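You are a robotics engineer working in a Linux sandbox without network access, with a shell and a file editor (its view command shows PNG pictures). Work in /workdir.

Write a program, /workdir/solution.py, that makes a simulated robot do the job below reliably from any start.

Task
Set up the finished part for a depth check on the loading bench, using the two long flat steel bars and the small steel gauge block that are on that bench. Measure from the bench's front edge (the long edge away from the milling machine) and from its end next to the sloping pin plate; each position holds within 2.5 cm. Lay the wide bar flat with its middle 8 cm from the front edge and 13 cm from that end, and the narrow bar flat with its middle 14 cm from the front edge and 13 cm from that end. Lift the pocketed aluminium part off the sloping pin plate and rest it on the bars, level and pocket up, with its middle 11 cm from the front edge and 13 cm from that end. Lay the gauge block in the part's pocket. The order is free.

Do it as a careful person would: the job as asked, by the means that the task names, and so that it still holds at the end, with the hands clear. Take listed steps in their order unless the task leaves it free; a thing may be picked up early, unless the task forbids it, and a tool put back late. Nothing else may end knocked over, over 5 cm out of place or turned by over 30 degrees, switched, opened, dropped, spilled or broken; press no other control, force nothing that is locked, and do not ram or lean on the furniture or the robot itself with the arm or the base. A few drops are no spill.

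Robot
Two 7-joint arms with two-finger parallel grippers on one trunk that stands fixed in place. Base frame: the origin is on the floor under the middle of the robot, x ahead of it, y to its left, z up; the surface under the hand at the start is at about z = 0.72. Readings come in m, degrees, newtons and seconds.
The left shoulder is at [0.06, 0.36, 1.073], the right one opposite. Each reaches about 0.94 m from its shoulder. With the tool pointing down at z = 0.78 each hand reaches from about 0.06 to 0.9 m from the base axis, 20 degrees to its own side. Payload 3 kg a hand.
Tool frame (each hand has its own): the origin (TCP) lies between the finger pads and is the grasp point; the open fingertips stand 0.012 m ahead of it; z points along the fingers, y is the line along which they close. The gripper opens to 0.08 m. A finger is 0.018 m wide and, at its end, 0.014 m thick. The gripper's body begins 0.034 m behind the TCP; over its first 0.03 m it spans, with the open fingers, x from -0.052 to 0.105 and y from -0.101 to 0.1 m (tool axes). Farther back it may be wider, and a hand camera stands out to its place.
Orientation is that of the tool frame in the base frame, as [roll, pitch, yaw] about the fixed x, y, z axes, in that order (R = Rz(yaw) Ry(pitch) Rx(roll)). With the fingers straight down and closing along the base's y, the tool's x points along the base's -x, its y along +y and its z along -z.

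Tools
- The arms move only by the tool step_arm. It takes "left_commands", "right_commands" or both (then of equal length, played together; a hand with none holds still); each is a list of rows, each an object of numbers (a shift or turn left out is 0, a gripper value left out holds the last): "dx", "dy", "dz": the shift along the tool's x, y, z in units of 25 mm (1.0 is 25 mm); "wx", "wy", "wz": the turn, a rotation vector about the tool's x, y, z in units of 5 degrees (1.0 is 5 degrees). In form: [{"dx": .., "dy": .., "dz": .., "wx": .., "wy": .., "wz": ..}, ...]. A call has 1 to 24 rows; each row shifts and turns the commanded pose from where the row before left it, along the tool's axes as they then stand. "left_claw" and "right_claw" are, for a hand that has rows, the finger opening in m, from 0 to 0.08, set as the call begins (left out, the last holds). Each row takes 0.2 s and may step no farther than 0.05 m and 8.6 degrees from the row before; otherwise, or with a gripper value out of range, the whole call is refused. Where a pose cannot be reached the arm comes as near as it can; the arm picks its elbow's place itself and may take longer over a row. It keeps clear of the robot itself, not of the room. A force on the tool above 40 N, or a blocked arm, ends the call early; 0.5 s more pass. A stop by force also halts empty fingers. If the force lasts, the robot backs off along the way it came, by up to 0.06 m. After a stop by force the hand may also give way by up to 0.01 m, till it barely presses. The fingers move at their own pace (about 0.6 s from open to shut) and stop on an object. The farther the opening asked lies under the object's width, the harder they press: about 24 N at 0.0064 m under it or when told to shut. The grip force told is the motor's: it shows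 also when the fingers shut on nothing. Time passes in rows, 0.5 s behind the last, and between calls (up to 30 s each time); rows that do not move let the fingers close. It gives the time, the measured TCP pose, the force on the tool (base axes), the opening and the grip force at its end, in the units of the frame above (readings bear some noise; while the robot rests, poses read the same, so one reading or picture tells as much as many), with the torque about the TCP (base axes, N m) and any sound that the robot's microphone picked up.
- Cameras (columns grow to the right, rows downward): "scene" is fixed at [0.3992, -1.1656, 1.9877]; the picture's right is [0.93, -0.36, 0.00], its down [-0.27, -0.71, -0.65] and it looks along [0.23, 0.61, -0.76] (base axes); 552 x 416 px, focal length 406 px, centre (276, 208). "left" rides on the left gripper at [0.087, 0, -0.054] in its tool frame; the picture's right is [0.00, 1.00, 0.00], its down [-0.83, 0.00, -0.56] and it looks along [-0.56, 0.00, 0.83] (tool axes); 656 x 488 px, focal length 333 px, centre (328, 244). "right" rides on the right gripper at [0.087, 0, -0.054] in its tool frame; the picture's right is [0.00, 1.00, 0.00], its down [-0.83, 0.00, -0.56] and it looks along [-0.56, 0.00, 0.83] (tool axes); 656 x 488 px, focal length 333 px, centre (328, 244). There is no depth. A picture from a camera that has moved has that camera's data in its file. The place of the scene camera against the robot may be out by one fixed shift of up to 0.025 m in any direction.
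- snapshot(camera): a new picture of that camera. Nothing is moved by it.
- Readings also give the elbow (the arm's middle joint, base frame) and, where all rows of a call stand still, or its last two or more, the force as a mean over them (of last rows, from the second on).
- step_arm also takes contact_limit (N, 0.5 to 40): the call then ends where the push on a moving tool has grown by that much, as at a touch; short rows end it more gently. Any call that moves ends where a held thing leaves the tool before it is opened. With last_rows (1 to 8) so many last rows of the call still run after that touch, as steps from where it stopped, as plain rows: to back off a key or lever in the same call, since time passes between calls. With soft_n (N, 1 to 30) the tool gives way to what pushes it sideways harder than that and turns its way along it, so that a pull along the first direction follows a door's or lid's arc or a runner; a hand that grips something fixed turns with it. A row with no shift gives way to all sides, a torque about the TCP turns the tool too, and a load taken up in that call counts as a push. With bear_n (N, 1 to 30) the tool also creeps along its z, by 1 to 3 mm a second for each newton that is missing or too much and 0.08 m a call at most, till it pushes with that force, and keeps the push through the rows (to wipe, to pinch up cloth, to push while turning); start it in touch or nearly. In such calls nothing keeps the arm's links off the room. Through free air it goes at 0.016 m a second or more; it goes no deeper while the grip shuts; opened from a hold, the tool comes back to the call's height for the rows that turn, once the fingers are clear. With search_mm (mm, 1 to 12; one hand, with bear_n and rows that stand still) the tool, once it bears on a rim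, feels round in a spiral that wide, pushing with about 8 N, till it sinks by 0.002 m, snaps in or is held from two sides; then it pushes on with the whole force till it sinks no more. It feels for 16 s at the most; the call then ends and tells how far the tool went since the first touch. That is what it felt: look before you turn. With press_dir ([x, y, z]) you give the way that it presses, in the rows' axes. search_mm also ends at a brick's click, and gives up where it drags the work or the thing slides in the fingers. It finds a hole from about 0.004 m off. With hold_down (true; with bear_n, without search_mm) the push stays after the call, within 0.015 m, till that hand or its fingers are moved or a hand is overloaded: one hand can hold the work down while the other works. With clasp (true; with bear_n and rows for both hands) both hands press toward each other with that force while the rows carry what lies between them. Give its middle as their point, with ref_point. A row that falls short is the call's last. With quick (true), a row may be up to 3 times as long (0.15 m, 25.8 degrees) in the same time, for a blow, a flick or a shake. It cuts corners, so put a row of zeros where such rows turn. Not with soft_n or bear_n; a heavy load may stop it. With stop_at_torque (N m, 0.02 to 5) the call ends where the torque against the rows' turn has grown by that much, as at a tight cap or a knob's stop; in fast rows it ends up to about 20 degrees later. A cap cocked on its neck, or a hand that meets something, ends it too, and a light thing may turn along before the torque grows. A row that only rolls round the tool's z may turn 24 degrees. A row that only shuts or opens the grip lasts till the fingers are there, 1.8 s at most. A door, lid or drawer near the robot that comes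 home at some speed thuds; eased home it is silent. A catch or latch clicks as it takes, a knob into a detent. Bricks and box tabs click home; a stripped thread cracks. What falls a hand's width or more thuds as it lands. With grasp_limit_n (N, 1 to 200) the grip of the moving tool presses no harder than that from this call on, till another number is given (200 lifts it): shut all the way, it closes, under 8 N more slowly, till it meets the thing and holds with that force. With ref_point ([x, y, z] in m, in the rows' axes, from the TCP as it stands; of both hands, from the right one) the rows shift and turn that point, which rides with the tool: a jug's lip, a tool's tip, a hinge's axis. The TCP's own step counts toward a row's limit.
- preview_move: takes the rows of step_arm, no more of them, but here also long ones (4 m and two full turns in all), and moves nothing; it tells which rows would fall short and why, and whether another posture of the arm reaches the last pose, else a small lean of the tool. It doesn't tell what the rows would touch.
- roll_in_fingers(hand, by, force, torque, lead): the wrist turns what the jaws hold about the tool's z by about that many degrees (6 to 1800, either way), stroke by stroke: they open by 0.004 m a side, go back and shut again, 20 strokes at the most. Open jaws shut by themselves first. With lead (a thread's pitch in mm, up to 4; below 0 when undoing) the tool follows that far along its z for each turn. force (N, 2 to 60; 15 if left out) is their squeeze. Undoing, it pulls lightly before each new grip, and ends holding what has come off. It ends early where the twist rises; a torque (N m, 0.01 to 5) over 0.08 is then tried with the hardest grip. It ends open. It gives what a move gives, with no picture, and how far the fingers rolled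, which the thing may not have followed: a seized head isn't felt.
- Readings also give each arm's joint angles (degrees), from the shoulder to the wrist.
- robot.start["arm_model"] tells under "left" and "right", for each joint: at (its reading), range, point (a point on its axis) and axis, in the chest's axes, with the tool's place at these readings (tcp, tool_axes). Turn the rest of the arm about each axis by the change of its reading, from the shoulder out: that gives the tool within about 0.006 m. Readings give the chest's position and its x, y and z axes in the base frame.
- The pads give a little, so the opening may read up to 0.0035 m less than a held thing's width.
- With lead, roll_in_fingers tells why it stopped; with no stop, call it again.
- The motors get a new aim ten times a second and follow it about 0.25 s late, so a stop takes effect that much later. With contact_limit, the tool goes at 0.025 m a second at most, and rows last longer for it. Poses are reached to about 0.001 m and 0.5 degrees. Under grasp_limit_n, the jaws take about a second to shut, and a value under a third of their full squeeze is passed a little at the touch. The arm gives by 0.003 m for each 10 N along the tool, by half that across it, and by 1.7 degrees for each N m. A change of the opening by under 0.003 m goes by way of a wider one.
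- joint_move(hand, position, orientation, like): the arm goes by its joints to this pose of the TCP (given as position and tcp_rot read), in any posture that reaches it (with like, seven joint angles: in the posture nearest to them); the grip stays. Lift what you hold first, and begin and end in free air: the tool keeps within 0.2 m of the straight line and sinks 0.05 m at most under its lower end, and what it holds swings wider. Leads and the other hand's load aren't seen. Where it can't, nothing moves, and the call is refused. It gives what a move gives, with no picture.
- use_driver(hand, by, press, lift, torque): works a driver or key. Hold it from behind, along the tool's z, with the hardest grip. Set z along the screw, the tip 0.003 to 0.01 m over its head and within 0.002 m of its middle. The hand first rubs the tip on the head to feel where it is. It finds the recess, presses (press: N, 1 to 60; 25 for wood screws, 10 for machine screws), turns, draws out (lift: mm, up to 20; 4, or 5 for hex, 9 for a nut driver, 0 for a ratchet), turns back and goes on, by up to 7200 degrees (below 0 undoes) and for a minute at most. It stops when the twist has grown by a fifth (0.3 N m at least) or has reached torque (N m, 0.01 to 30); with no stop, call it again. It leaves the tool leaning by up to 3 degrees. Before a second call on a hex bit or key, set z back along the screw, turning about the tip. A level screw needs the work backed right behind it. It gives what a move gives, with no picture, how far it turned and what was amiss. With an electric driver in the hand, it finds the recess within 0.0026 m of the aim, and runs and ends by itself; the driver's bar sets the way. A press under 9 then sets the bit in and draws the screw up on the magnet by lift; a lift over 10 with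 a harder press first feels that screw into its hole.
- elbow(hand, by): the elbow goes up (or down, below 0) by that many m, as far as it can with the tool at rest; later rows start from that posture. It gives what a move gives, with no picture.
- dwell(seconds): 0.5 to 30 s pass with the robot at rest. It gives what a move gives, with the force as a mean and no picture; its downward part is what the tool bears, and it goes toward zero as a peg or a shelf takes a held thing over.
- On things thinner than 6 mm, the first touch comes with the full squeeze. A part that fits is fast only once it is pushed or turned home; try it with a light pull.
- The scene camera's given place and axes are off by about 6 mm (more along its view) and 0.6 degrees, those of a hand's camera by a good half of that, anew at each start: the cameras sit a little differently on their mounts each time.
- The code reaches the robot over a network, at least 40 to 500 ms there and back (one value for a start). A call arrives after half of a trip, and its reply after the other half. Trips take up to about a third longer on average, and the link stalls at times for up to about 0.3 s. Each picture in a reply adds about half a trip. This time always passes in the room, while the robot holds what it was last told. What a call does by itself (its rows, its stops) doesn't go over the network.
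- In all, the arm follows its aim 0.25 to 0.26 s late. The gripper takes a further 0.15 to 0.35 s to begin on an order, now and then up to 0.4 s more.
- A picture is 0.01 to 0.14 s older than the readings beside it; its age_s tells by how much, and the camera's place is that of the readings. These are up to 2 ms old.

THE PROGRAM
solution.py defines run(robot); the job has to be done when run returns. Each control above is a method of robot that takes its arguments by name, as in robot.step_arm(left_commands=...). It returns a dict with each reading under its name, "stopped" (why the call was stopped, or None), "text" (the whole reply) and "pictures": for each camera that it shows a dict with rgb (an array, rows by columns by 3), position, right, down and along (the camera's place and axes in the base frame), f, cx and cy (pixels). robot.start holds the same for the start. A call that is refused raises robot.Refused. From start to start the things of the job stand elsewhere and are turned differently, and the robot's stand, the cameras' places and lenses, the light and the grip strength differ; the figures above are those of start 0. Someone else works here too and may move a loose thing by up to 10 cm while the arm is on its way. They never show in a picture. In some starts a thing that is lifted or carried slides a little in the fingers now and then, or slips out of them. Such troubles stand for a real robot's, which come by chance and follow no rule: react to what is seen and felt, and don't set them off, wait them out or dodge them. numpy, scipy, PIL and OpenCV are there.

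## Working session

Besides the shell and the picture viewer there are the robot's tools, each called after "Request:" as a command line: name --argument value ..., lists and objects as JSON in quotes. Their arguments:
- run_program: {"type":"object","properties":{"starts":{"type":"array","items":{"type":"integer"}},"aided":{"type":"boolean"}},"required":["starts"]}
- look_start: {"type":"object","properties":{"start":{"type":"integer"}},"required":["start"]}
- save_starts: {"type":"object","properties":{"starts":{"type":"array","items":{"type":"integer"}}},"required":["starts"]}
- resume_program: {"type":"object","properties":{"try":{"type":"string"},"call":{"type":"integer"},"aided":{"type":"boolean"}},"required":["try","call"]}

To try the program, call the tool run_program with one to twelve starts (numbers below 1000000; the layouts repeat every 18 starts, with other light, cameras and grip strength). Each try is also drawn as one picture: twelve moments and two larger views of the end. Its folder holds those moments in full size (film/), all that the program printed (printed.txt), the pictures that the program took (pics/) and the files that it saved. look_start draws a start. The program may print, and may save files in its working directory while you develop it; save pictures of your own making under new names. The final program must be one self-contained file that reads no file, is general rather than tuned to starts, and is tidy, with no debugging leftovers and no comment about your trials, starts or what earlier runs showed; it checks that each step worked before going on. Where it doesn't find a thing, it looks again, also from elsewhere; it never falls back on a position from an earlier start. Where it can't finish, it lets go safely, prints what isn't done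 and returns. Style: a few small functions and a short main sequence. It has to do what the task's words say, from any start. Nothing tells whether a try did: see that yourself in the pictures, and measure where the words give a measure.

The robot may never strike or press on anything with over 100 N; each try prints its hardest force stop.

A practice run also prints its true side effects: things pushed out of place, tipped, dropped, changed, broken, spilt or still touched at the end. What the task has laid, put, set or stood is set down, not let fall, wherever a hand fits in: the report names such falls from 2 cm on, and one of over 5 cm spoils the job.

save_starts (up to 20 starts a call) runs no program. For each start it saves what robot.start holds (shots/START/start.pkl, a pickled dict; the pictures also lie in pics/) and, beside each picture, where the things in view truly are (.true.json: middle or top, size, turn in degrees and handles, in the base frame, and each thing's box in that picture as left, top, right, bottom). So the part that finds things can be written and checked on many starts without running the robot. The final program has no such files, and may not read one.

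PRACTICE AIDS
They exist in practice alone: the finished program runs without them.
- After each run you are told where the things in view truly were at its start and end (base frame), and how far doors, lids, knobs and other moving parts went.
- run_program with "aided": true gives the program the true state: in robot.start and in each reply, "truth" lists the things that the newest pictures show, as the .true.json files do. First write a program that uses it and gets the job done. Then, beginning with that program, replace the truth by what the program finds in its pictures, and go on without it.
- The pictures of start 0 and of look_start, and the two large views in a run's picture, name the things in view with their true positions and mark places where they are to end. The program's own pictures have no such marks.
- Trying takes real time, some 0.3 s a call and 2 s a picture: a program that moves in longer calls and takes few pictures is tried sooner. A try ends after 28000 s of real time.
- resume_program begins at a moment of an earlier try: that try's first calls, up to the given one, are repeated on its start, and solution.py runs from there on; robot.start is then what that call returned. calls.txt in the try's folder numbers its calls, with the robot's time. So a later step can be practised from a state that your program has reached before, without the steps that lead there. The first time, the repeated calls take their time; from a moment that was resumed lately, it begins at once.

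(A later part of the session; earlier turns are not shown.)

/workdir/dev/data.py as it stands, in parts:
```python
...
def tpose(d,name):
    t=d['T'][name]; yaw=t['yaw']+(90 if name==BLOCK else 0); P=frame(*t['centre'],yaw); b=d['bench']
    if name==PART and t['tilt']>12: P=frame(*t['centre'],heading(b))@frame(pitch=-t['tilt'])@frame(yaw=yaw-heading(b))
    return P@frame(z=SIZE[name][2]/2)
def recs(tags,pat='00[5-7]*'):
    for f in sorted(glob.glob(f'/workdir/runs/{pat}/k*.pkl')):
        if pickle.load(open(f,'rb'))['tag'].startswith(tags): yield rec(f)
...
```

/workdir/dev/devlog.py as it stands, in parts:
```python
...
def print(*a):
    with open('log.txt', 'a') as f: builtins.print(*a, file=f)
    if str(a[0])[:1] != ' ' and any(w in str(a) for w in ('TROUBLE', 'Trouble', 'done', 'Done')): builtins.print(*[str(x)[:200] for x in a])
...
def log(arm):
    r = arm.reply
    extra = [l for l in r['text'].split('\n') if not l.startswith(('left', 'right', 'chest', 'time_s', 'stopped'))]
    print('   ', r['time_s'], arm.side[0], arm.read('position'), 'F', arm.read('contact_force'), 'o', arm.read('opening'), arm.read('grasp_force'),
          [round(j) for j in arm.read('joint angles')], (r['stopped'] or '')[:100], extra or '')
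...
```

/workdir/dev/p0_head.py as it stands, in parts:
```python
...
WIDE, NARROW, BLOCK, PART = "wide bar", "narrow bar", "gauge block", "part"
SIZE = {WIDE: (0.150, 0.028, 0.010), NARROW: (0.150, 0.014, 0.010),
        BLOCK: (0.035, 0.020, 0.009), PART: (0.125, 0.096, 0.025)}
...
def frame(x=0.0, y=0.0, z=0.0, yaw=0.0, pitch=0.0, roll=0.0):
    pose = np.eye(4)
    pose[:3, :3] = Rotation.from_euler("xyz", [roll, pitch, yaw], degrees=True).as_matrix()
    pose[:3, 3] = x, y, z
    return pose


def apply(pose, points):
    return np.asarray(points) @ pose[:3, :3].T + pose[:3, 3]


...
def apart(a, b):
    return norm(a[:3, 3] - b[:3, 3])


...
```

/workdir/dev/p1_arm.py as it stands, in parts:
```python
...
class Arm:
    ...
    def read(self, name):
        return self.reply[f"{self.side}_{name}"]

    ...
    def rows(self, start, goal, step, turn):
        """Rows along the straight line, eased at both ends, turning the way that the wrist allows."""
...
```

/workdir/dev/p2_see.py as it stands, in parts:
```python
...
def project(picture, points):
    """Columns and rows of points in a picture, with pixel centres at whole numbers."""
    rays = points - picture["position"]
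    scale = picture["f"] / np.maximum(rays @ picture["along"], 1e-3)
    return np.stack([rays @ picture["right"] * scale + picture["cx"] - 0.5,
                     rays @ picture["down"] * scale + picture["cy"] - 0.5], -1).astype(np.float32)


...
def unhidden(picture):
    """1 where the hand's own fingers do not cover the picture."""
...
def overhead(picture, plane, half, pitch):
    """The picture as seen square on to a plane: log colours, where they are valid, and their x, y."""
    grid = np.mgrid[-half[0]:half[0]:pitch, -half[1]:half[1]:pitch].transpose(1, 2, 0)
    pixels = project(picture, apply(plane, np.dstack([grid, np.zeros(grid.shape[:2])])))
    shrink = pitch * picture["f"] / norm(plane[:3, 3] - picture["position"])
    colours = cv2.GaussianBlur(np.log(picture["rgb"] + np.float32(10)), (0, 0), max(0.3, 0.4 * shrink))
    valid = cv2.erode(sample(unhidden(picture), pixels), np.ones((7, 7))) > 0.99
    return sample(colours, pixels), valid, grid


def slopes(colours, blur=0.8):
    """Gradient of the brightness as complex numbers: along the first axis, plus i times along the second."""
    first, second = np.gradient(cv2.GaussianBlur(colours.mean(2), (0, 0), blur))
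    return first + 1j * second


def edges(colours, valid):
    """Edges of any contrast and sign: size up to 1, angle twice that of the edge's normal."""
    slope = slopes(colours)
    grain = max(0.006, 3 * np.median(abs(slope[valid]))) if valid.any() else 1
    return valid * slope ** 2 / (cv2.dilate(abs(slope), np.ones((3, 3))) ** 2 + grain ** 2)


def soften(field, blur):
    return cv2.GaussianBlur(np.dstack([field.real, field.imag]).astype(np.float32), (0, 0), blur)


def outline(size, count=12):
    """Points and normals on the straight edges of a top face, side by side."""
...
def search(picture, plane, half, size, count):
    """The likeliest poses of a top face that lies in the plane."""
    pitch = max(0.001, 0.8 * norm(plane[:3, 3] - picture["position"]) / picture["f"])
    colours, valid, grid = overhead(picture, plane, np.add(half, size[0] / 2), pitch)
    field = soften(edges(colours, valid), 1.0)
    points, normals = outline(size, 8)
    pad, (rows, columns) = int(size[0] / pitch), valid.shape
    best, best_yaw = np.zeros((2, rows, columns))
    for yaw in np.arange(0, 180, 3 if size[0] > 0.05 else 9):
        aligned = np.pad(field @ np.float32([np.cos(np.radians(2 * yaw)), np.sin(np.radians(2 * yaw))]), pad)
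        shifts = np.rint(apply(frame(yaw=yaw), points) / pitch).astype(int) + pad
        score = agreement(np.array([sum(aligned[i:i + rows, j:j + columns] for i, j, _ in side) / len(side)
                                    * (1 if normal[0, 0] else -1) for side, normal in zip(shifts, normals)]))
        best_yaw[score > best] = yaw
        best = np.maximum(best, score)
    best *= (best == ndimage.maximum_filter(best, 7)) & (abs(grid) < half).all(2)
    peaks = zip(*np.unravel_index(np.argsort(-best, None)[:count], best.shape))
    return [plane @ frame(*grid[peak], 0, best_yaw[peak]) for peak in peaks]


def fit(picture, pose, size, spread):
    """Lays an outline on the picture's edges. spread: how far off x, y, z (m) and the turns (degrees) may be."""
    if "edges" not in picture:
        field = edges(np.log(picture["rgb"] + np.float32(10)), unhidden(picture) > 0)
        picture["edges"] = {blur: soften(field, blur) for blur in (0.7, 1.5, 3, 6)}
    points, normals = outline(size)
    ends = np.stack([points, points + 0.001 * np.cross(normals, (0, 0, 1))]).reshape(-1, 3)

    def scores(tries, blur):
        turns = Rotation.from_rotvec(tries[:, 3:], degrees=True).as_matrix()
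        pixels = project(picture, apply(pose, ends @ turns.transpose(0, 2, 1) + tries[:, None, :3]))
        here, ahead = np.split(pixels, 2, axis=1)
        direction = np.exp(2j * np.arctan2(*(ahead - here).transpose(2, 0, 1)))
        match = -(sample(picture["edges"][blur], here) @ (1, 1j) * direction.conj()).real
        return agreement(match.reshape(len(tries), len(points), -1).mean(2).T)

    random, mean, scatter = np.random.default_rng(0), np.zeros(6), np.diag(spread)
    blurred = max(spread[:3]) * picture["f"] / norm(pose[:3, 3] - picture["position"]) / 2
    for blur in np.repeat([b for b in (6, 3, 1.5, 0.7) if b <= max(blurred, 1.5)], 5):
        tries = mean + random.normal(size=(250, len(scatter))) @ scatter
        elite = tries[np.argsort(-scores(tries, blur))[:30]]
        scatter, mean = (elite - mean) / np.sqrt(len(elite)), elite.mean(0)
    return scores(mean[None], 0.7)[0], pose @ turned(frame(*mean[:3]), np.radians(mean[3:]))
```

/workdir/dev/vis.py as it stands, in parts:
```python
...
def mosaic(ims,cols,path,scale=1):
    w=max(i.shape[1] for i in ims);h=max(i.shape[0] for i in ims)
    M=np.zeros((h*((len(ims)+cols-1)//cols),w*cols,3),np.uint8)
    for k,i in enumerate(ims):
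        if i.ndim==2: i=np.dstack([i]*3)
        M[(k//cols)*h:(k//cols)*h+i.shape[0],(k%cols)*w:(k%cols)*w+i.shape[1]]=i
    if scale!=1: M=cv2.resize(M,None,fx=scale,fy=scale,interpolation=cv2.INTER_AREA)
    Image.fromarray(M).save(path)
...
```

View /workdir/v/a.png

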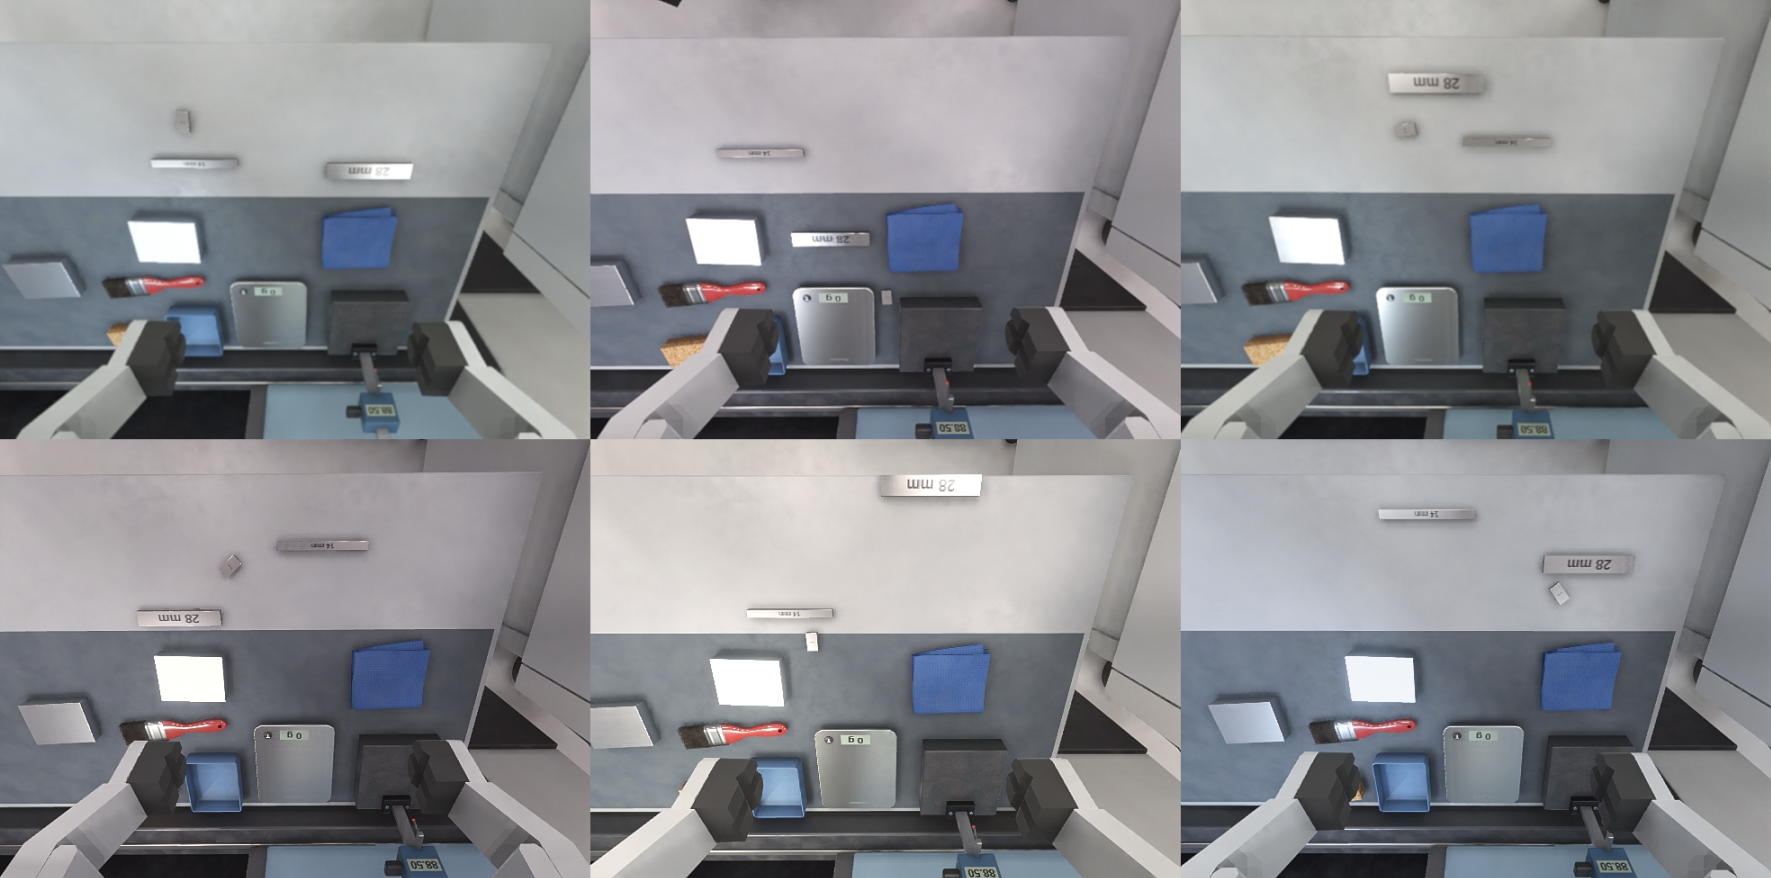

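View /workdir/v/b.png

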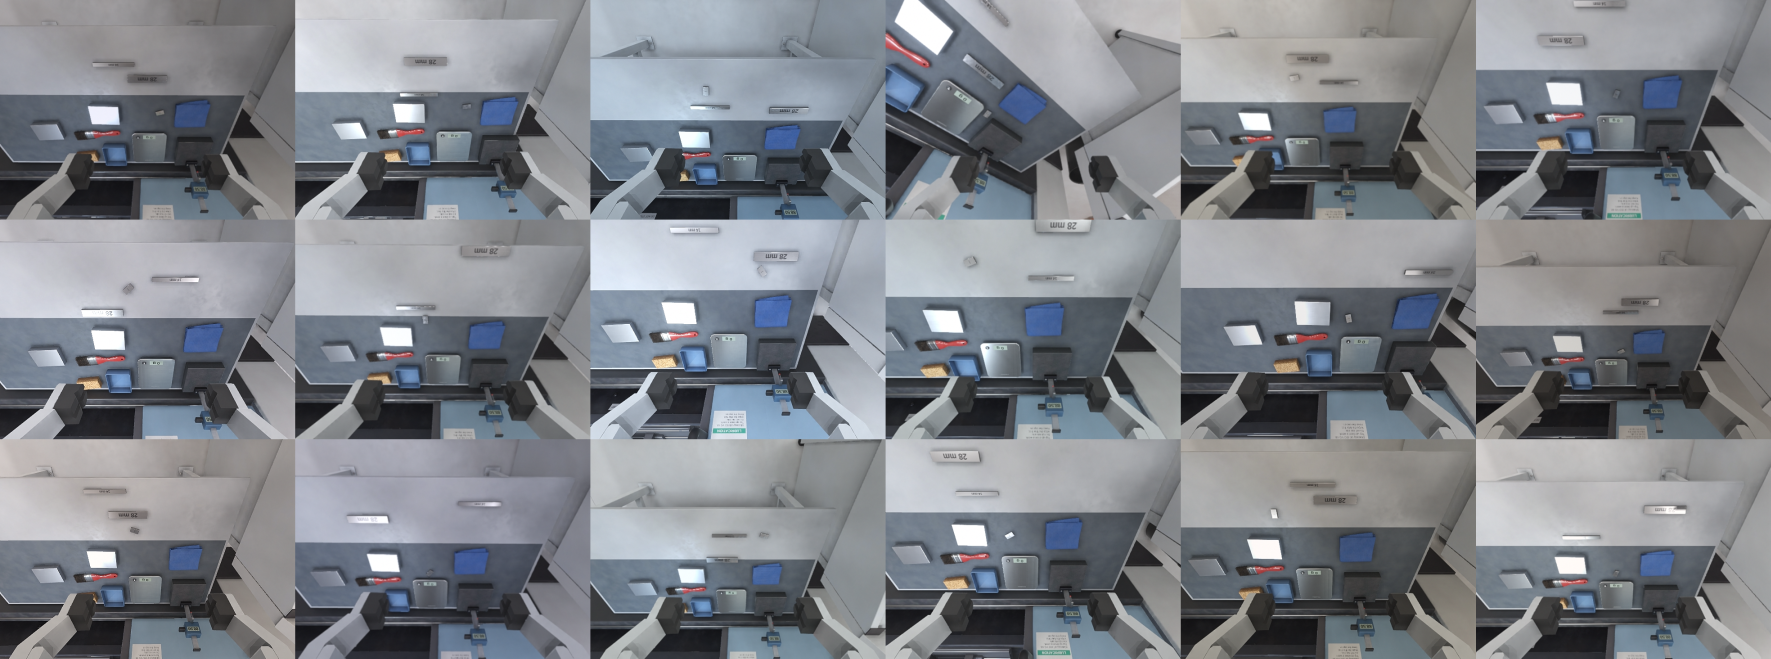

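```bash
cd /workdir && cat > dev/t3.py <<'E'
exec(open('/workdir/dev/data.py').read())
for d in recs(('survey','close')):
    if d['tag']=='survey end': continue
    p=d['pic']; b=d['bench']; out=[]
    t0=time.time()
    for name in (WIDE,NARROW,BLOCK):
        if name not in d['T']: continue
        tp=tpose(d,name); u=project(p,apply(tp,outline(SIZE[name])[0].reshape(-1,3)))
        if u.min()<0 or u[:,0].max()>655 or u[:,1].max()>487: out.append(f'{name[:4]} out'); continue
        c=search(p,b@frame(0.28,-0.42,0.01),(0.30,0.45),SIZE[name],6)
        f=[fit(p,x,SIZE[name],(0.002,0.002,0,0,0,2)) for x in c]
        good=[(s,i) for i,(s,x) in enumerate(f) if apart(x,tp)<0.012]
        bad=[(s,x) for s,x in f if apart(x,tp)>=0.012]
        g=max(good) if good else (0,-1)
        bb=max(bad,key=lambda v:v[0]) if bad else (0,np.eye(4))
        out.append(f"{name[:4]} {g[0]:.2f}#{g[1]} e{apart(f[g[1]][1],tp)*1000:.0f} bad {bb[0]:.2f}@{np.round((inv(b)@bb[1])[:2,3],2)}")
    print(d['f'][18:26],d['tag'][:3],' | '.join(out),f'{time.time()-t0:.1f}s')
E
python3 dev/t3.py
```

```text
start17/ sur wide 0.51#0 e3 bad 0.38@[ 0.49 -0.23] | narr 0.39#1 e5 bad 0.38@[ 0.29 -0.63] | gaug 0.50#0 e4 bad 0.38@[ 0.55 -0.59] 2.3s
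start17/ clo wide out | narr 0.50#2 e4 bad 0.47@[ 0.29 -0.64] | gaug 0.52#0 e5 bad 0.38@[ 0.55 -0.58] 1.6s
start17/ clo wide 0.51#0 e4 bad 0.39@[ 0.2  -0.57] | narr 0.54#0 e3 bad 0.44@[ 0.29 -0.63] | gaug 0.57#0 e3 bad 0.39@[ 0.5  -0.29] 3.2s
start1/k sur wide 0.00#-1 e466 bad 0.40@[ 0.52 -0.47] | narr 0.56#0 e5 bad 0.44@[ 0.53 -0.47] | gaug 0.58#0 e6 bad 0.35@[ 0.31 -0.45] 1.8s
start1/k clo wide 0.53#0 e3 bad 0.37@[ 0.54 -0.49] | narr 0.57#0 e4 bad 0.41@[ 0.54 -0.49] | gaug 0.60#0 e8 bad 0.36@[ 0.54 -0.52] 2.8s
start1/k clo wide 0.44#4 e3 bad 0.45@[ 0.58 -0.43] | narr 0.56#0 e4 bad 0.39@[ 0.31 -0.43] | gaug 0.58#0 e5 bad 0.36@[ 0.4  -0.73] 3.2s
start11/ sur wide 0.00#-1 e342 bad 0.38@[ 0.49 -0.26] | narr 0.36#4 e2 bad 0.40@[ 0.35 -0.6 ] | gaug 0.47#0 e5 bad 0.34@[ 0.48 -0.46] 1.8s
start11/ clo wide 0.52#0 e5 bad 0.40@[ 0.54 -0.67] | narr 0.46#0 e5 bad 0.46@[ 0.54 -0.67] | gaug 0.49#0 e7 bad 0.38@[ 0.13 -0.41] 2.8s
start11/ clo wide 0.37#0 e4 bad 0.43@[ 0.35 -0.61] | narr 0.00#-1 e226 bad 0.48@[ 0.35 -0.61] | gaug 0.52#0 e5 bad 0.38@[ 0.48 -0.77] 3.1s
start14/ sur wide 0.47#0 e2 bad 0.41@[ 0.12 -0.43] | narr 0.41#1 e6 bad 0.41@[ 0.45 -0.64] | gaug 0.34#3 e3 bad 0.38@[ 0.55 -0.57] 1.6s
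start14/ clo wide 0.58#0 e3 bad 0.44@[ 0.55 -0.6 ] | narr 0.53#4 e4 bad 0.47@[ 0.54 -0.59] | gaug 0.42#0 e6 bad 0.37@[ 0.25 -0.53] 2.6s
start14/ clo wide 0.52#0 e3 bad 0.39@[ 0.25 -0.45] | narr 0.47#1 e3 bad 0.43@[ 0.29 -0.61] | gaug 0.00#-1 e393 bad 0.35@[ 0.48 -0.72] 3.4s
start17/ sur wide 0.45#0 e3 bad 0.38@[ 0.32 -0.69] | narr 0.39#3 e5 bad 0.40@[ 0.29 -0.63] | gaug 0.50#0 e4 bad 0.37@[ 0.55 -0.59] 1.8s
start17/ clo wide out | narr 0.50#1 e4 bad 0.49@[ 0.29 -0.64] | gaug 0.53#0 e5 bad 0.37@[ 0.55 -0.58] 1.6s
start17/ clo wide 0.49#0 e5 bad 0.37@[ 0.5  -0.23] | narr 0.55#0 e4 bad 0.41@[ 0.32 -0.57] | gaug 0.57#0 e4 bad 0.39@[ 0.5  -0.29] 3.1s
start3/k sur wide 0.56#0 e5 bad 0.38@[ 0.31 -0.68] | narr 0.36#4 e3 bad 0.39@[ 0.3  -0.68] | gaug 0.55#0 e5 bad 0.34@[ 0.48 -0.48] 1.9s
start3/k clo wide 0.59#0 e3 bad 0.40@[ 0.53 -0.65] | narr 0.40#5 e4 bad 0.43@[ 0.53 -0.65] | gaug 0.00#-1 e148 bad 0.39@[ 0.48 -0.5 ] 3.4s
start3/k clo wide 0.60#0 e6 bad 0.43@[ 0.33 -0.62] | narr 0.49#1 e6 bad 0.47@[ 0.36 -0.62] | gaug 0.55#0 e5 bad 0.40@[ 0.48 -0.78] 3.3s
start5/k sur wide 0.47#0 e9 bad 0.38@[ 0.05 -0.43] | narr 0.52#0 e6 bad 0.56@[ 0.59 -0.51] | gaug 0.53#0 e7 bad 0.38@[ 0.54 -0.54] 1.9s
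start5/k clo wide 0.00#-1 e390 bad 0.45@[ 0.54 -0.57] | narr 0.63#0 e5 bad 0.48@[ 0.53 -0.57] | gaug 0.59#0 e6 bad 0.36@[ 0.54 -0.54] 2.8s
start5/k clo wide 0.50#0 e5 bad 0.38@[ 0.32 -0.65] | narr 0.61#0 e5 bad 0.37@[ 0.32 -0.66] | gaug 0.51#0 e7 bad 0.37@[ 0.48 -0.39] 3.2s
start20/ sur wide 0.52#0 e9 bad 0.42@[ 0.29 -0.63] | narr 0.41#5 e8 bad 0.43@[ 0.29 -0.63] | gaug 0.00#-1 e391 bad 0.37@[ 0.56 -0.59] 1.8s
start20/ clo wide out | narr 0.48#4 e8 bad 0.51@[ 0.29 -0.63] | gaug 0.00#-1 e406 bad 0.39@[ 0.56 -0.58] 1.8s
start20/ clo wide 0.59#0 e9 bad 0.42@[ 0.19 -0.55] | narr 0.59#0 e8 bad 0.45@[ 0.33 -0.56] | gaug 0.50#0 e7 bad 0.39@[ 0.19 -0.5 ] 4.0s
start21/ sur wide 0.55#0 e4 bad 0.38@[ 0.31 -0.68] | narr 0.48#0 e2 bad 0.39@[ 0.47 -0.29] | gaug 0.56#0 e6 bad 0.33@[ 0.34 -0.42] 2.0s
start21/ clo wide 0.59#0 e6 bad 0.41@[ 0.54 -0.65] | narr 0.00#-1 e365 bad 0.47@[ 0.54 -0.65] | gaug 0.00#-1 e256 bad 0.37@[ 0.54 -0.63] 3.0s
start21/ clo wide 0.59#0 e4 bad 0.41@[ 0.32 -0.62] | narr 0.52#0 e2 bad 0.43@[ 0.32 -0.61] | gaug 0.54#0 e6 bad 0.37@[ 0.49 -0.34] 3.7s
start22/ sur wide 0.00#-1 e405 bad 0.40@[ 0.31 -0.7 ] | narr 0.00#-1 e391 bad 0.40@[ 0.32 -0.63] | gaug 0.00#-1 e69 bad 0.39@[ 0.16 -0.39] 2.1s
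start22/ clo wide 0.63#0 e2 bad 0.38@[ 0.53 -0.66] | narr 0.48#0 e2 bad 0.41@[ 0.52 -0.67] | gaug 0.37#5 e4 bad 0.37@[ 0.55 -0.65] 2.9s
start22/ clo wide 0.67#4 e2 bad 0.45@[ 0.32 -0.63] | narr 0.00#-1 e369 bad 0.50@[ 0.36 -0.64] | gaug 0.44#0 e3 bad 0.37@[ 0.5  -0.35] 3.2s
start24/ sur wide 0.44#0 e4 bad 0.40@[ 0.1  -0.34] | narr 0.38#1 e4 bad 0.47@[ 0.59 -0.5 ] | gaug 0.00#-1 e103 bad 0.34@[ 0.54 -0.53] 1.8s
start24/ clo wide 0.00#-1 e308 bad 0.44@[ 0.54 -0.55] | narr 0.49#1 e3 bad 0.49@[ 0.54 -0.55] | gaug 0.00#-1 e103 bad 0.37@[ 0.1  -0.39] 3.3s
start24/ clo wide 0.51#5 e5 bad 0.39@[ 0.11 -0.33] | narr 0.43#1 e3 bad 0.47@[ 0.32 -0.51] | gaug 0.39#0 e4 bad 0.35@[ 0.48 -0.4 ] 3.3s
start25/ sur wide 0.38#1 e1 bad 0.42@[ 0.02 -0.3 ] | narr 0.46#0 e4 bad 0.40@[ 0.29 -0.63] | gaug 0.55#0 e5 bad 0.40@[ 0.02 -0.38] 1.8s
start25/ clo wide out | narr 0.00#-1 e360 bad 0.50@[ 0.56 -0.6 ] | gaug 0.60#0 e4 bad 0.34@[ 0.56 -0.58] 1.8s
start25/ clo wide out | narr 0.42#4 e6 bad 0.45@[ 0.29 -0.63] | gaug 0.61#0 e6 bad 0.32@[ 0.22 -0.49] 2.2s
start26/ sur wide 0.49#0 e5 bad 0.35@[ 0.31 -0.55] | narr 0.39#1 e3 bad 0.38@[ 0.4  -0.85] | gaug 0.44#0 e4 bad 0.34@[ 0.54 -0.51] 1.8s
start26/ clo wide out | narr 0.57#0 e3 bad 0.47@[ 0.54 -0.53] | gaug 0.00#-1 e454 bad 0.36@[ 0.06 -0.51] 1.5s
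start26/ clo wide 0.40#1 e3 bad 0.36@[ 0.29 -0.55] | narr 0.61#0 e2 bad 0.45@[ 0.28 -0.55] | gaug 0.33#1 e4 bad 0.33@[ 0.48 -0.38] 3.4s
start27/ sur wide 0.61#0 e7 bad 0.38@[ 0.19 -0.32] | narr 0.44#0 e9 bad 0.39@[ 0.33 -0.64] | gaug 0.00#-1 e422 bad 0.37@[ 0.51 -0.36] 1.8s
start27/ clo wide out | narr 0.00#-1 e529 bad 0.38@[ 0.55 -0.69] | gaug 0.00#-1 e202 bad 0.37@[ 0.19 -0.37] 1.9s
start27/ clo wide 0.62#0 e6 bad 0.44@[ 0.36 -0.65] | narr 0.40#3 e8 bad 0.50@[ 0.33 -0.64] | gaug 0.38#0 e6 bad 0.33@[ 0.05 -0.35] 3.5s
start28/ sur wide 0.51#0 e4 bad 0.39@[ 0.54 -0.49] | narr 0.43#0 e3 bad 0.45@[ 0.55 -0.49] | gaug 0.54#0 e2 bad 0.41@[ 0.01 -0.36] 1.8s
start28/ clo wide out | narr out | gaug 0.56#0 e3 bad 0.36@[ 0.38 -0.74] 0.3s
start28/ clo wide out | narr 0.44#0 e3 bad 0.40@[ 0.28 -0.5 ] | gaug 0.48#0 e3 bad 0.35@[ 0.55 -0.46] 1.9s
start30/ sur wide 0.29#5 e6 bad 0.35@[ 0.35 -0.52] | narr 0.49#0 e5 bad 0.51@[ 0.59 -0.48] | gaug 0.34#1 e7 bad 0.36@[ 0.54 -0.52] 1.7s
start30/ clo wide 0.54#0 e5 bad 0.40@[ 0.52 -0.53] | narr 0.54#0 e5 bad 0.42@[ 0.53 -0.53] | gaug 0.49#0 e6 bad 0.34@[ 0.13 -0.5 ] 2.5s
start30/ clo wide 0.49#5 e4 bad 0.36@[ 0.3  -0.56] | narr 0.51#0 e3 bad 0.43@[ 0.32 -0.49] | gaug 0.00#-1 e122 bad 0.33@[ 0.47 -0.38] 3.1s
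start31/ sur wide 0.43#3 e5 bad 0.38@[ 0.31 -0.68] | narr 0.41#0 e3 bad 0.37@[ 0.3  -0.68] | gaug 0.53#0 e2 bad 0.34@[ 0.49 -0.33] 1.6s
start31/ clo wide 0.48#0 e2 bad 0.41@[ 0.53 -0.66] | narr out | gaug 0.56#0 e2 bad 0.36@[ 0.55 -0.64] 1.5s
start31/ clo wide out | narr 0.57#0 e3 bad 0.48@[ 0.36 -0.63] | gaug 0.00#-1 e264 bad 0.38@[ 0.14 -0.64] 1.8s
start33/ sur wide 0.54#0 e3 bad 0.38@[ 0.49 -0.29] | narr 0.49#0 e3 bad 0.36@[ 0.31 -0.7 ] | gaug 0.53#0 e2 bad 0.35@[ 0.07 -0.63] 1.8s
start33/ clo wide 0.60#0 e2 bad 0.33@[ 0.53 -0.67] | narr 0.00#-1 e311 bad 0.39@[ 0.54 -0.68] | gaug 0.49#0 e2 bad 0.36@[ 0.48 -0.52] 3.0s
start33/ clo wide out | narr out | gaug 0.53#0 e2 bad 0.35@[ 0.5  -0.36] 0.5s
start34/ sur wide 0.42#0 e7 bad 0.36@[ 0.46 -0.71] | narr 0.00#-1 e364 bad 0.42@[ 0.33 -0.62] | gaug 0.55#0 e8 bad 0.37@[ 0.51 -0.34] 1.6s
start34/ clo wide 0.52#2 e6 bad 0.43@[ 0.1  -0.48] | narr 0.57#0 e5 bad 0.44@[ 0.55 -0.66] | gaug 0.42#1 e6 bad 0.35@[ 0.15 -0.47] 2.4s
start34/ clo wide 0.43#0 e6 bad 0.40@[ 0.33 -0.63] | narr 0.53#0 e6 bad 0.43@[ 0.33 -0.62] | gaug 0.47#0 e8 bad 0.37@[ 0.49 -0.79] 3.1s
```

```bash
cd /workdir && cat > dev/t4.py <<'E'
exec(open('/workdir/dev/data.py').read())
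ims=[]
for d in recs(('survey',),'007_start2[247]'):
    if d['tag']=='survey end': continue
    p=d['pic']; b=d['bench']
    c,v,g=overhead(p,b@frame(0.28,-0.40,0.01),(0.30,0.42),0.0013)
    ims.append(np.clip(np.exp(c)-10,0,255).astype(np.uint8))
    ims.append((abs(edges(c,v))*255).astype(np.uint8))
mosaic(ims[::2]+ims[1::2],3,'/workdir/v/a.png')
E
python3 dev/t4.py
```

```text
(no output)
```

View /workdir/v/a.png

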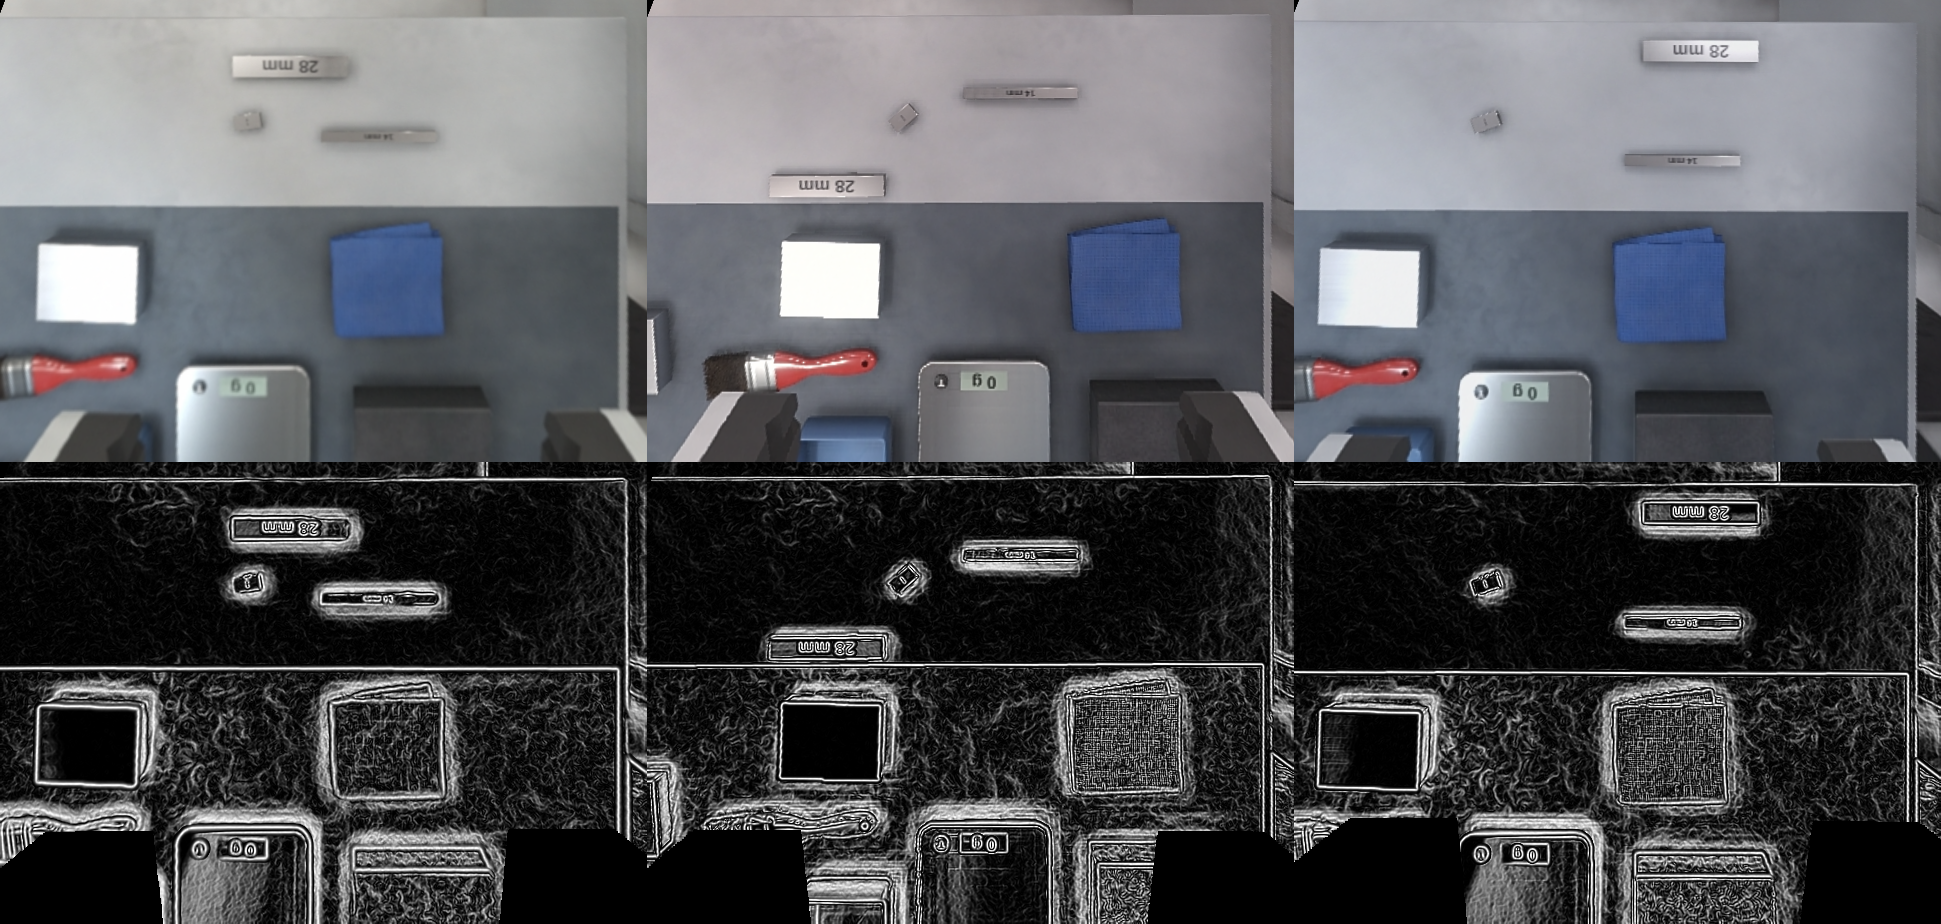

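```bash
cd /workdir && cat > dev/t4.py <<'E'
exec(open('/workdir/dev/data.py').read())
def edges(colours, valid):
    fine, coarse = slopes(colours,0.8), slopes(colours,2.5)
    sharp=np.maximum(abs(fine)-np.maximum((coarse*fine.conj()).real/(abs(fine)+1e-9),0),0)
    sharp*= sharp/(cv2.dilate(sharp,np.ones((3,3)))+1e-9)
    return valid*np.exp(2j*np.angle(fine))*sharp**2/(sharp**2+0.012**2)
def free(c,v,g):
    out=np.zeros(v.shape,bool)
    c=cv2.GaussianBlur(c,(0,0),1)
    for reg in ((g[...,0]>0)&(g[...,0]<0.25),g[...,0]>=0.25):
        dlt=c-np.median(c[reg&v],0); br=dlt.mean(2)
        out|=reg&(norm(dlt-br[...,None],axis=2)<0.06)&(br>-0.3)&(br<0.2)
    return out
ims=[]
for d in recs(('survey',),'007_start2[247]'):
    if d['tag']=='survey end': continue
    p=d['pic']; b=d['bench']
    c,v,g=overhead(p,b@frame(0.28,-0.40,0.0),(0.30,0.42),0.0013)
    ims.append((free(c,v,g+(0.28,-0.4))*255).astype(np.uint8))
    ims.append((abs(edges(c,v))*255).astype(np.uint8))
mosaic(ims[::2]+ims[1::2],3,'/workdir/v/a.png',0.8)
E
python3 dev/t4.py; grep -h inhand runs/00[67]*/log.txt | sed "s/.*'name': '\([a-z ]*\)'.*inhand/\1/" | awk '{$1=$1};1' | grep -i gauge | uniq | cut -c1-60 | paste - - - - | head -30
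```

```text
gauge block [0.0011 0.0005 0.0035]	gauge block [ 0.0006 -0.0002 0.0039]	gauge block [0.0011 0.0002 0.0047]	gauge block [ 0.0012 -0.0003 0.0043]
gauge block [-0.0003 0.0002 0.0037]	gauge block [-0.0002 -0.0001 0.0035]	gauge block [-0.0038 -0.0003 0.0045]	gauge block [-0.005 -0.0002 0.0077]
gauge block [-0.0011 -0.0004 0.0039]	gauge block [-0.0005 0.0004 0.0039]	gauge block [0.0006 0.0004 0.0029]	gauge block [0.0004 0.0005 0.0026]
gauge block [-0.0011 0.0001 0.0049]	gauge block [-0.0011 0. 0.0047]	gauge block [0.0002 0.0004 0.0039]	gauge block [-0. -0.0002 0.0049]
gauge block [ 0.0015 -0.0001 0.0048]	gauge block [ 0.0004 -0.0004 0.004 ]	gauge block [-0.0001 -0.0003 0.0047]	gauge block [ 0.0001 -0.0002 0.0041]
gauge block [-0.0005 -0. 0.0045]	gauge block [-0.0009 0.0002 0.0041]	gauge block [-0.0002 -0.0002 0.004 ]	gauge block [-0.0002 -0.0001 0.0047]
gauge block [-0.0005 -0.0001 0.0044]	gauge block [ 0.0007 -0.0003 0.0046]	gauge block [0.0006 0.0004 0.0046]	gauge block [ 0.0008 -0. 0.0039]
gauge block [0.0004 0.0007 0.0047]	gauge block [ 0.001 -0.0001 0.004 ]	gauge block [0.0002 0.0002 0.0066]	gauge block [0.0002 0.0002 0.0069]
gauge block [-0.0013 0.0001 0.0065]	gauge block [-0.001 0.0004 0.0041]	gauge block [-0.0013 0.0005 0.0042]	
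```

View /workdir/v/a.png

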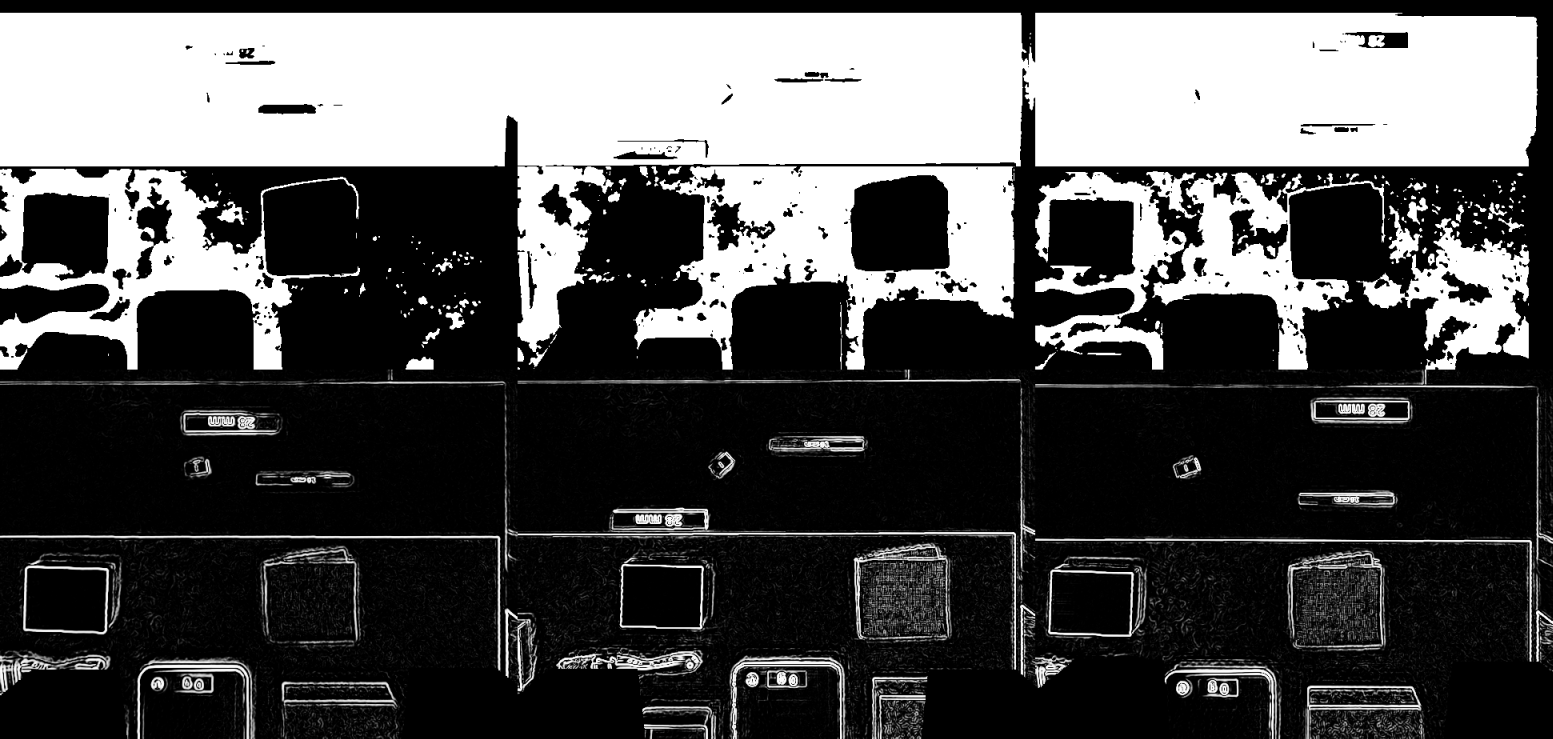

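```bash
cd /workdir && cat > dev/t4.py <<'E'
exec(open('/workdir/dev/data.py').read())
def slopes(colours, blur):
    first, second = np.gradient(cv2.GaussianBlur(colours, (0, 0), blur), axis=(0,1))
    return first + 1j * second
def edges(colours, valid):
    fine, coarse = slopes(colours,0.8), slopes(colours,2.5)
    sharp=np.maximum(abs(fine)-np.maximum((coarse*fine.conj()).real/(abs(fine)+1e-9),0),0)
    field=(np.exp(2j*np.angle(fine))*sharp**2).mean(2)
    size=abs(field)
    field*= size/(cv2.dilate(size,np.ones((3,3)))+1e-12)
    print(np.sqrt(np.median(size[valid])),np.sqrt(np.percentile(size[valid],75)))
    return valid*field/(size+0.010**2)
def free(e,v,g,pitch):
    busy=norm(soften(e,1.2),axis=2)>0.07
    busy&=abs(g[...,0]-0.25)>0.007
    on=(g[...,0]>0.008)&(g[...,1]<-0.02)
    room=ndimage.distance_transform_edt(~busy&v&on)*pitch
    lab,n=ndimage.label(room>0.005)
    big=lab==np.argmax(np.bincount(lab.ravel())[1:])+1
    return ndimage.distance_transform_edt(~big)*pitch<0.005
ims=[]
for d in recs(('survey',),'007_start2[0-7]'):
    if d['tag']=='survey end': continue
    p=d['pic']; b=d['bench']
    c,v,g=overhead(p,b@frame(0.28,-0.40,0.0),(0.30,0.42),0.0013)
    e=edges(c,v)
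    im=np.clip(np.exp(c)-10,0,255).astype(np.uint8)
    im[~free(e,v,g+(0.28,-0.4),0.0013),0]=255
    ims.append(im)
mosaic(ims[:6],3,'/workdir/v/a.png',0.8)
E
python3 dev/t4.py
```

```text
0.001109136 0.0021630698
0.0012528163 0.0026677279
0.0012177503 0.0024413979
0.0014663545 0.003224371
0.0012106514 0.0027927996
0.0013170886 0.002877967
0.001365517 0.0030008233
```

View /workdir/v/a.png

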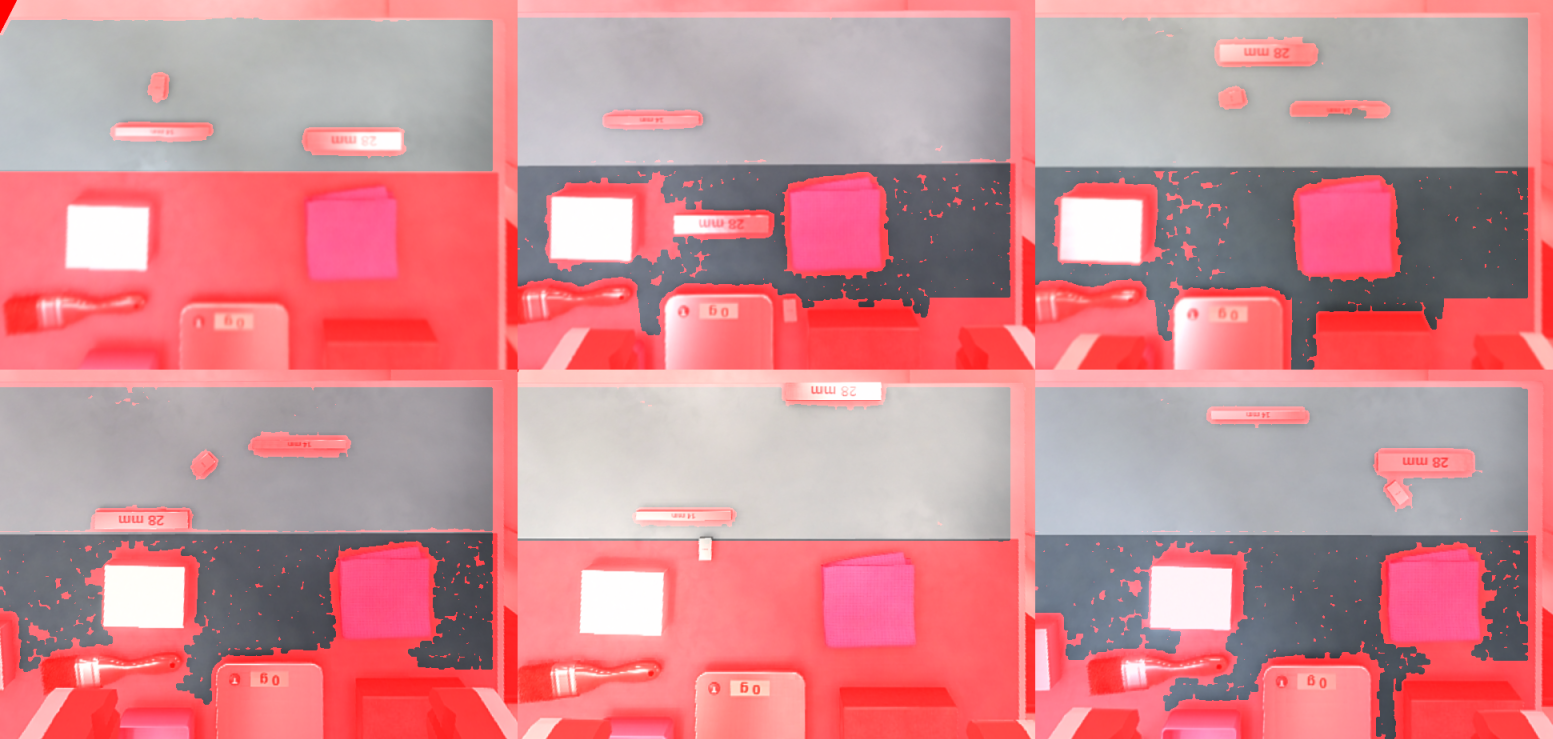

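```bash
cd /workdir && python3 - <<'E'
s=open('dev/p2_see.py').read()
a=s.index('def slopes'); b=s.index('def soften')
s=s[:a]+'''def slopes(image, blur):
    """The gradient as complex numbers: along the columns, plus i times along the rows."""
    down, across = np.gradient(cv2.GaussianBlur(image, (0, 0), blur))
    return across + 1j * down


def edges(shades):
    """Sharp edges of any contrast and sign, without soft shadows: size up to 1, angle twice the normal's."""
    fine, coarse = slopes(shades, 0.8), slopes(shades, 2.5)
    normal = np.exp(1j * np.angle(fine))
    sharp = np.maximum(abs(fine) - np.maximum((coarse * normal.conj()).real, 0), 0)
    return (normal * sharp) ** 2 / (cv2.dilate(sharp, np.ones((3, 3))) ** 2 + GRAIN ** 2)


'''+s[b:]
s=s.replace('''colours = cv2.GaussianBlur(np.log(picture["rgb"] + np.float32(10)), (0, 0), max(0.3, 0.4 * shrink))''','''colours = cv2.GaussianBlur(np.log(picture["rgb"].mean(2, np.float32) + 50), (0, 0), max(0.3, 0.4 * shrink))''')
s=s.replace("soften(edges(colours, valid), 1.0)","soften(-valid * edges(colours).conj(), 1.0)")
s=s.replace('''edges(np.log(picture["rgb"] + np.float32(10)), unhidden(picture) > 0)''','''unhidden(picture) * edges(np.log(picture["rgb"].mean(2, np.float32) + 50))''')
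s=s.replace("np.arctan2(*(ahead - here).transpose(2, 0, 1))","np.angle((ahead - here) @ (1, 1j))")
s="GRAIN=0.006\n"+s
open('dev/p2_see.py','w').write(s)
E
cat > dev/t3.py <<'E'
exec(open('/workdir/dev/data.py').read())
if len(sys.argv)>2: GRAIN=float(sys.argv[2])
res={}
for d in recs(tuple(sys.argv[1].split(','))):
    if d['tag']=='survey end' or 'bench' not in d: continue
    p=d['pic']; b=d['bench']; out=[]
    for name in (WIDE,NARROW,BLOCK):
        if name not in d['T'] or d['T'][name]['tilt']>10: continue
        tp=tpose(d,name); u=project(p,apply(tp,outline(SIZE[name])[0].reshape(-1,3)))
        if u.min()<0 or u[:,0].max()>655 or u[:,1].max()>487: continue
        if d['tag'][0] in 'hn':
            if name not in d['tag']: continue
            c=search(p,frame(*tp[:3,3])@frame(0.004,0.003),(0.11,0.11),SIZE[name],5)
        else: c=search(p,b@frame(0.28,-0.42,0.01),(0.30,0.45),SIZE[name],6)
        f=[fit(p,x,SIZE[name],(0.002,0.002,0,0,0,2)) for x in c]
        good=[(s,i) for i,(s,x) in enumerate(f) if apart(x,tp)<0.012]
        bad=[(s,x) for s,x in f if apart(x,tp)>=0.012]
        g=max(good) if good else (0,-1)
        bb=max(bad,key=lambda v:v[0]) if bad else (0,np.eye(4))
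        res.setdefault((d['tag'][:5],name),[]).append(f"{g[0]*100:.0f}/{bb[0]*100:.0f}"+(f"@{d['f'][23:25]}{np.round((inv(b)@bb[1])[:2,3],2)}" if bb[0]>g[0] else ''))
for k,v in res.items(): print(k,' '.join(v))
E
python3 dev/t3.py survey & python3 dev/t3.py hover; wait
```

```text
Traceback (most recent call last):
  File "/workdir/dev/t3.py", line 14, in <module>
    else: c=search(p,b@frame(0.28,-0.42,0.01),(0.30,0.45),SIZE[name],6)
            ~~~~~~^^^^^^^^^^^^^^^^^^^^^^^^^^^^^^^^^^^^^^^^^^^^^^^^^^^^^
  File "<string>", line 76, in search
TypeError: The numpy boolean negative, the `-` operator, is not supported, use the `~` operator or the logical_not function instead.
Traceback (most recent call last):
  File "/workdir/dev/t3.py", line 13, in <module>
    c=search(p,frame(*tp[:3,3])@frame(0.004,0.003),(0.11,0.11),SIZE[name],5)
  File "<string>", line 76, in search
TypeError: The numpy boolean negative, the `-` operator, is not supported, use the `~` operator or the logical_not function instead.
```

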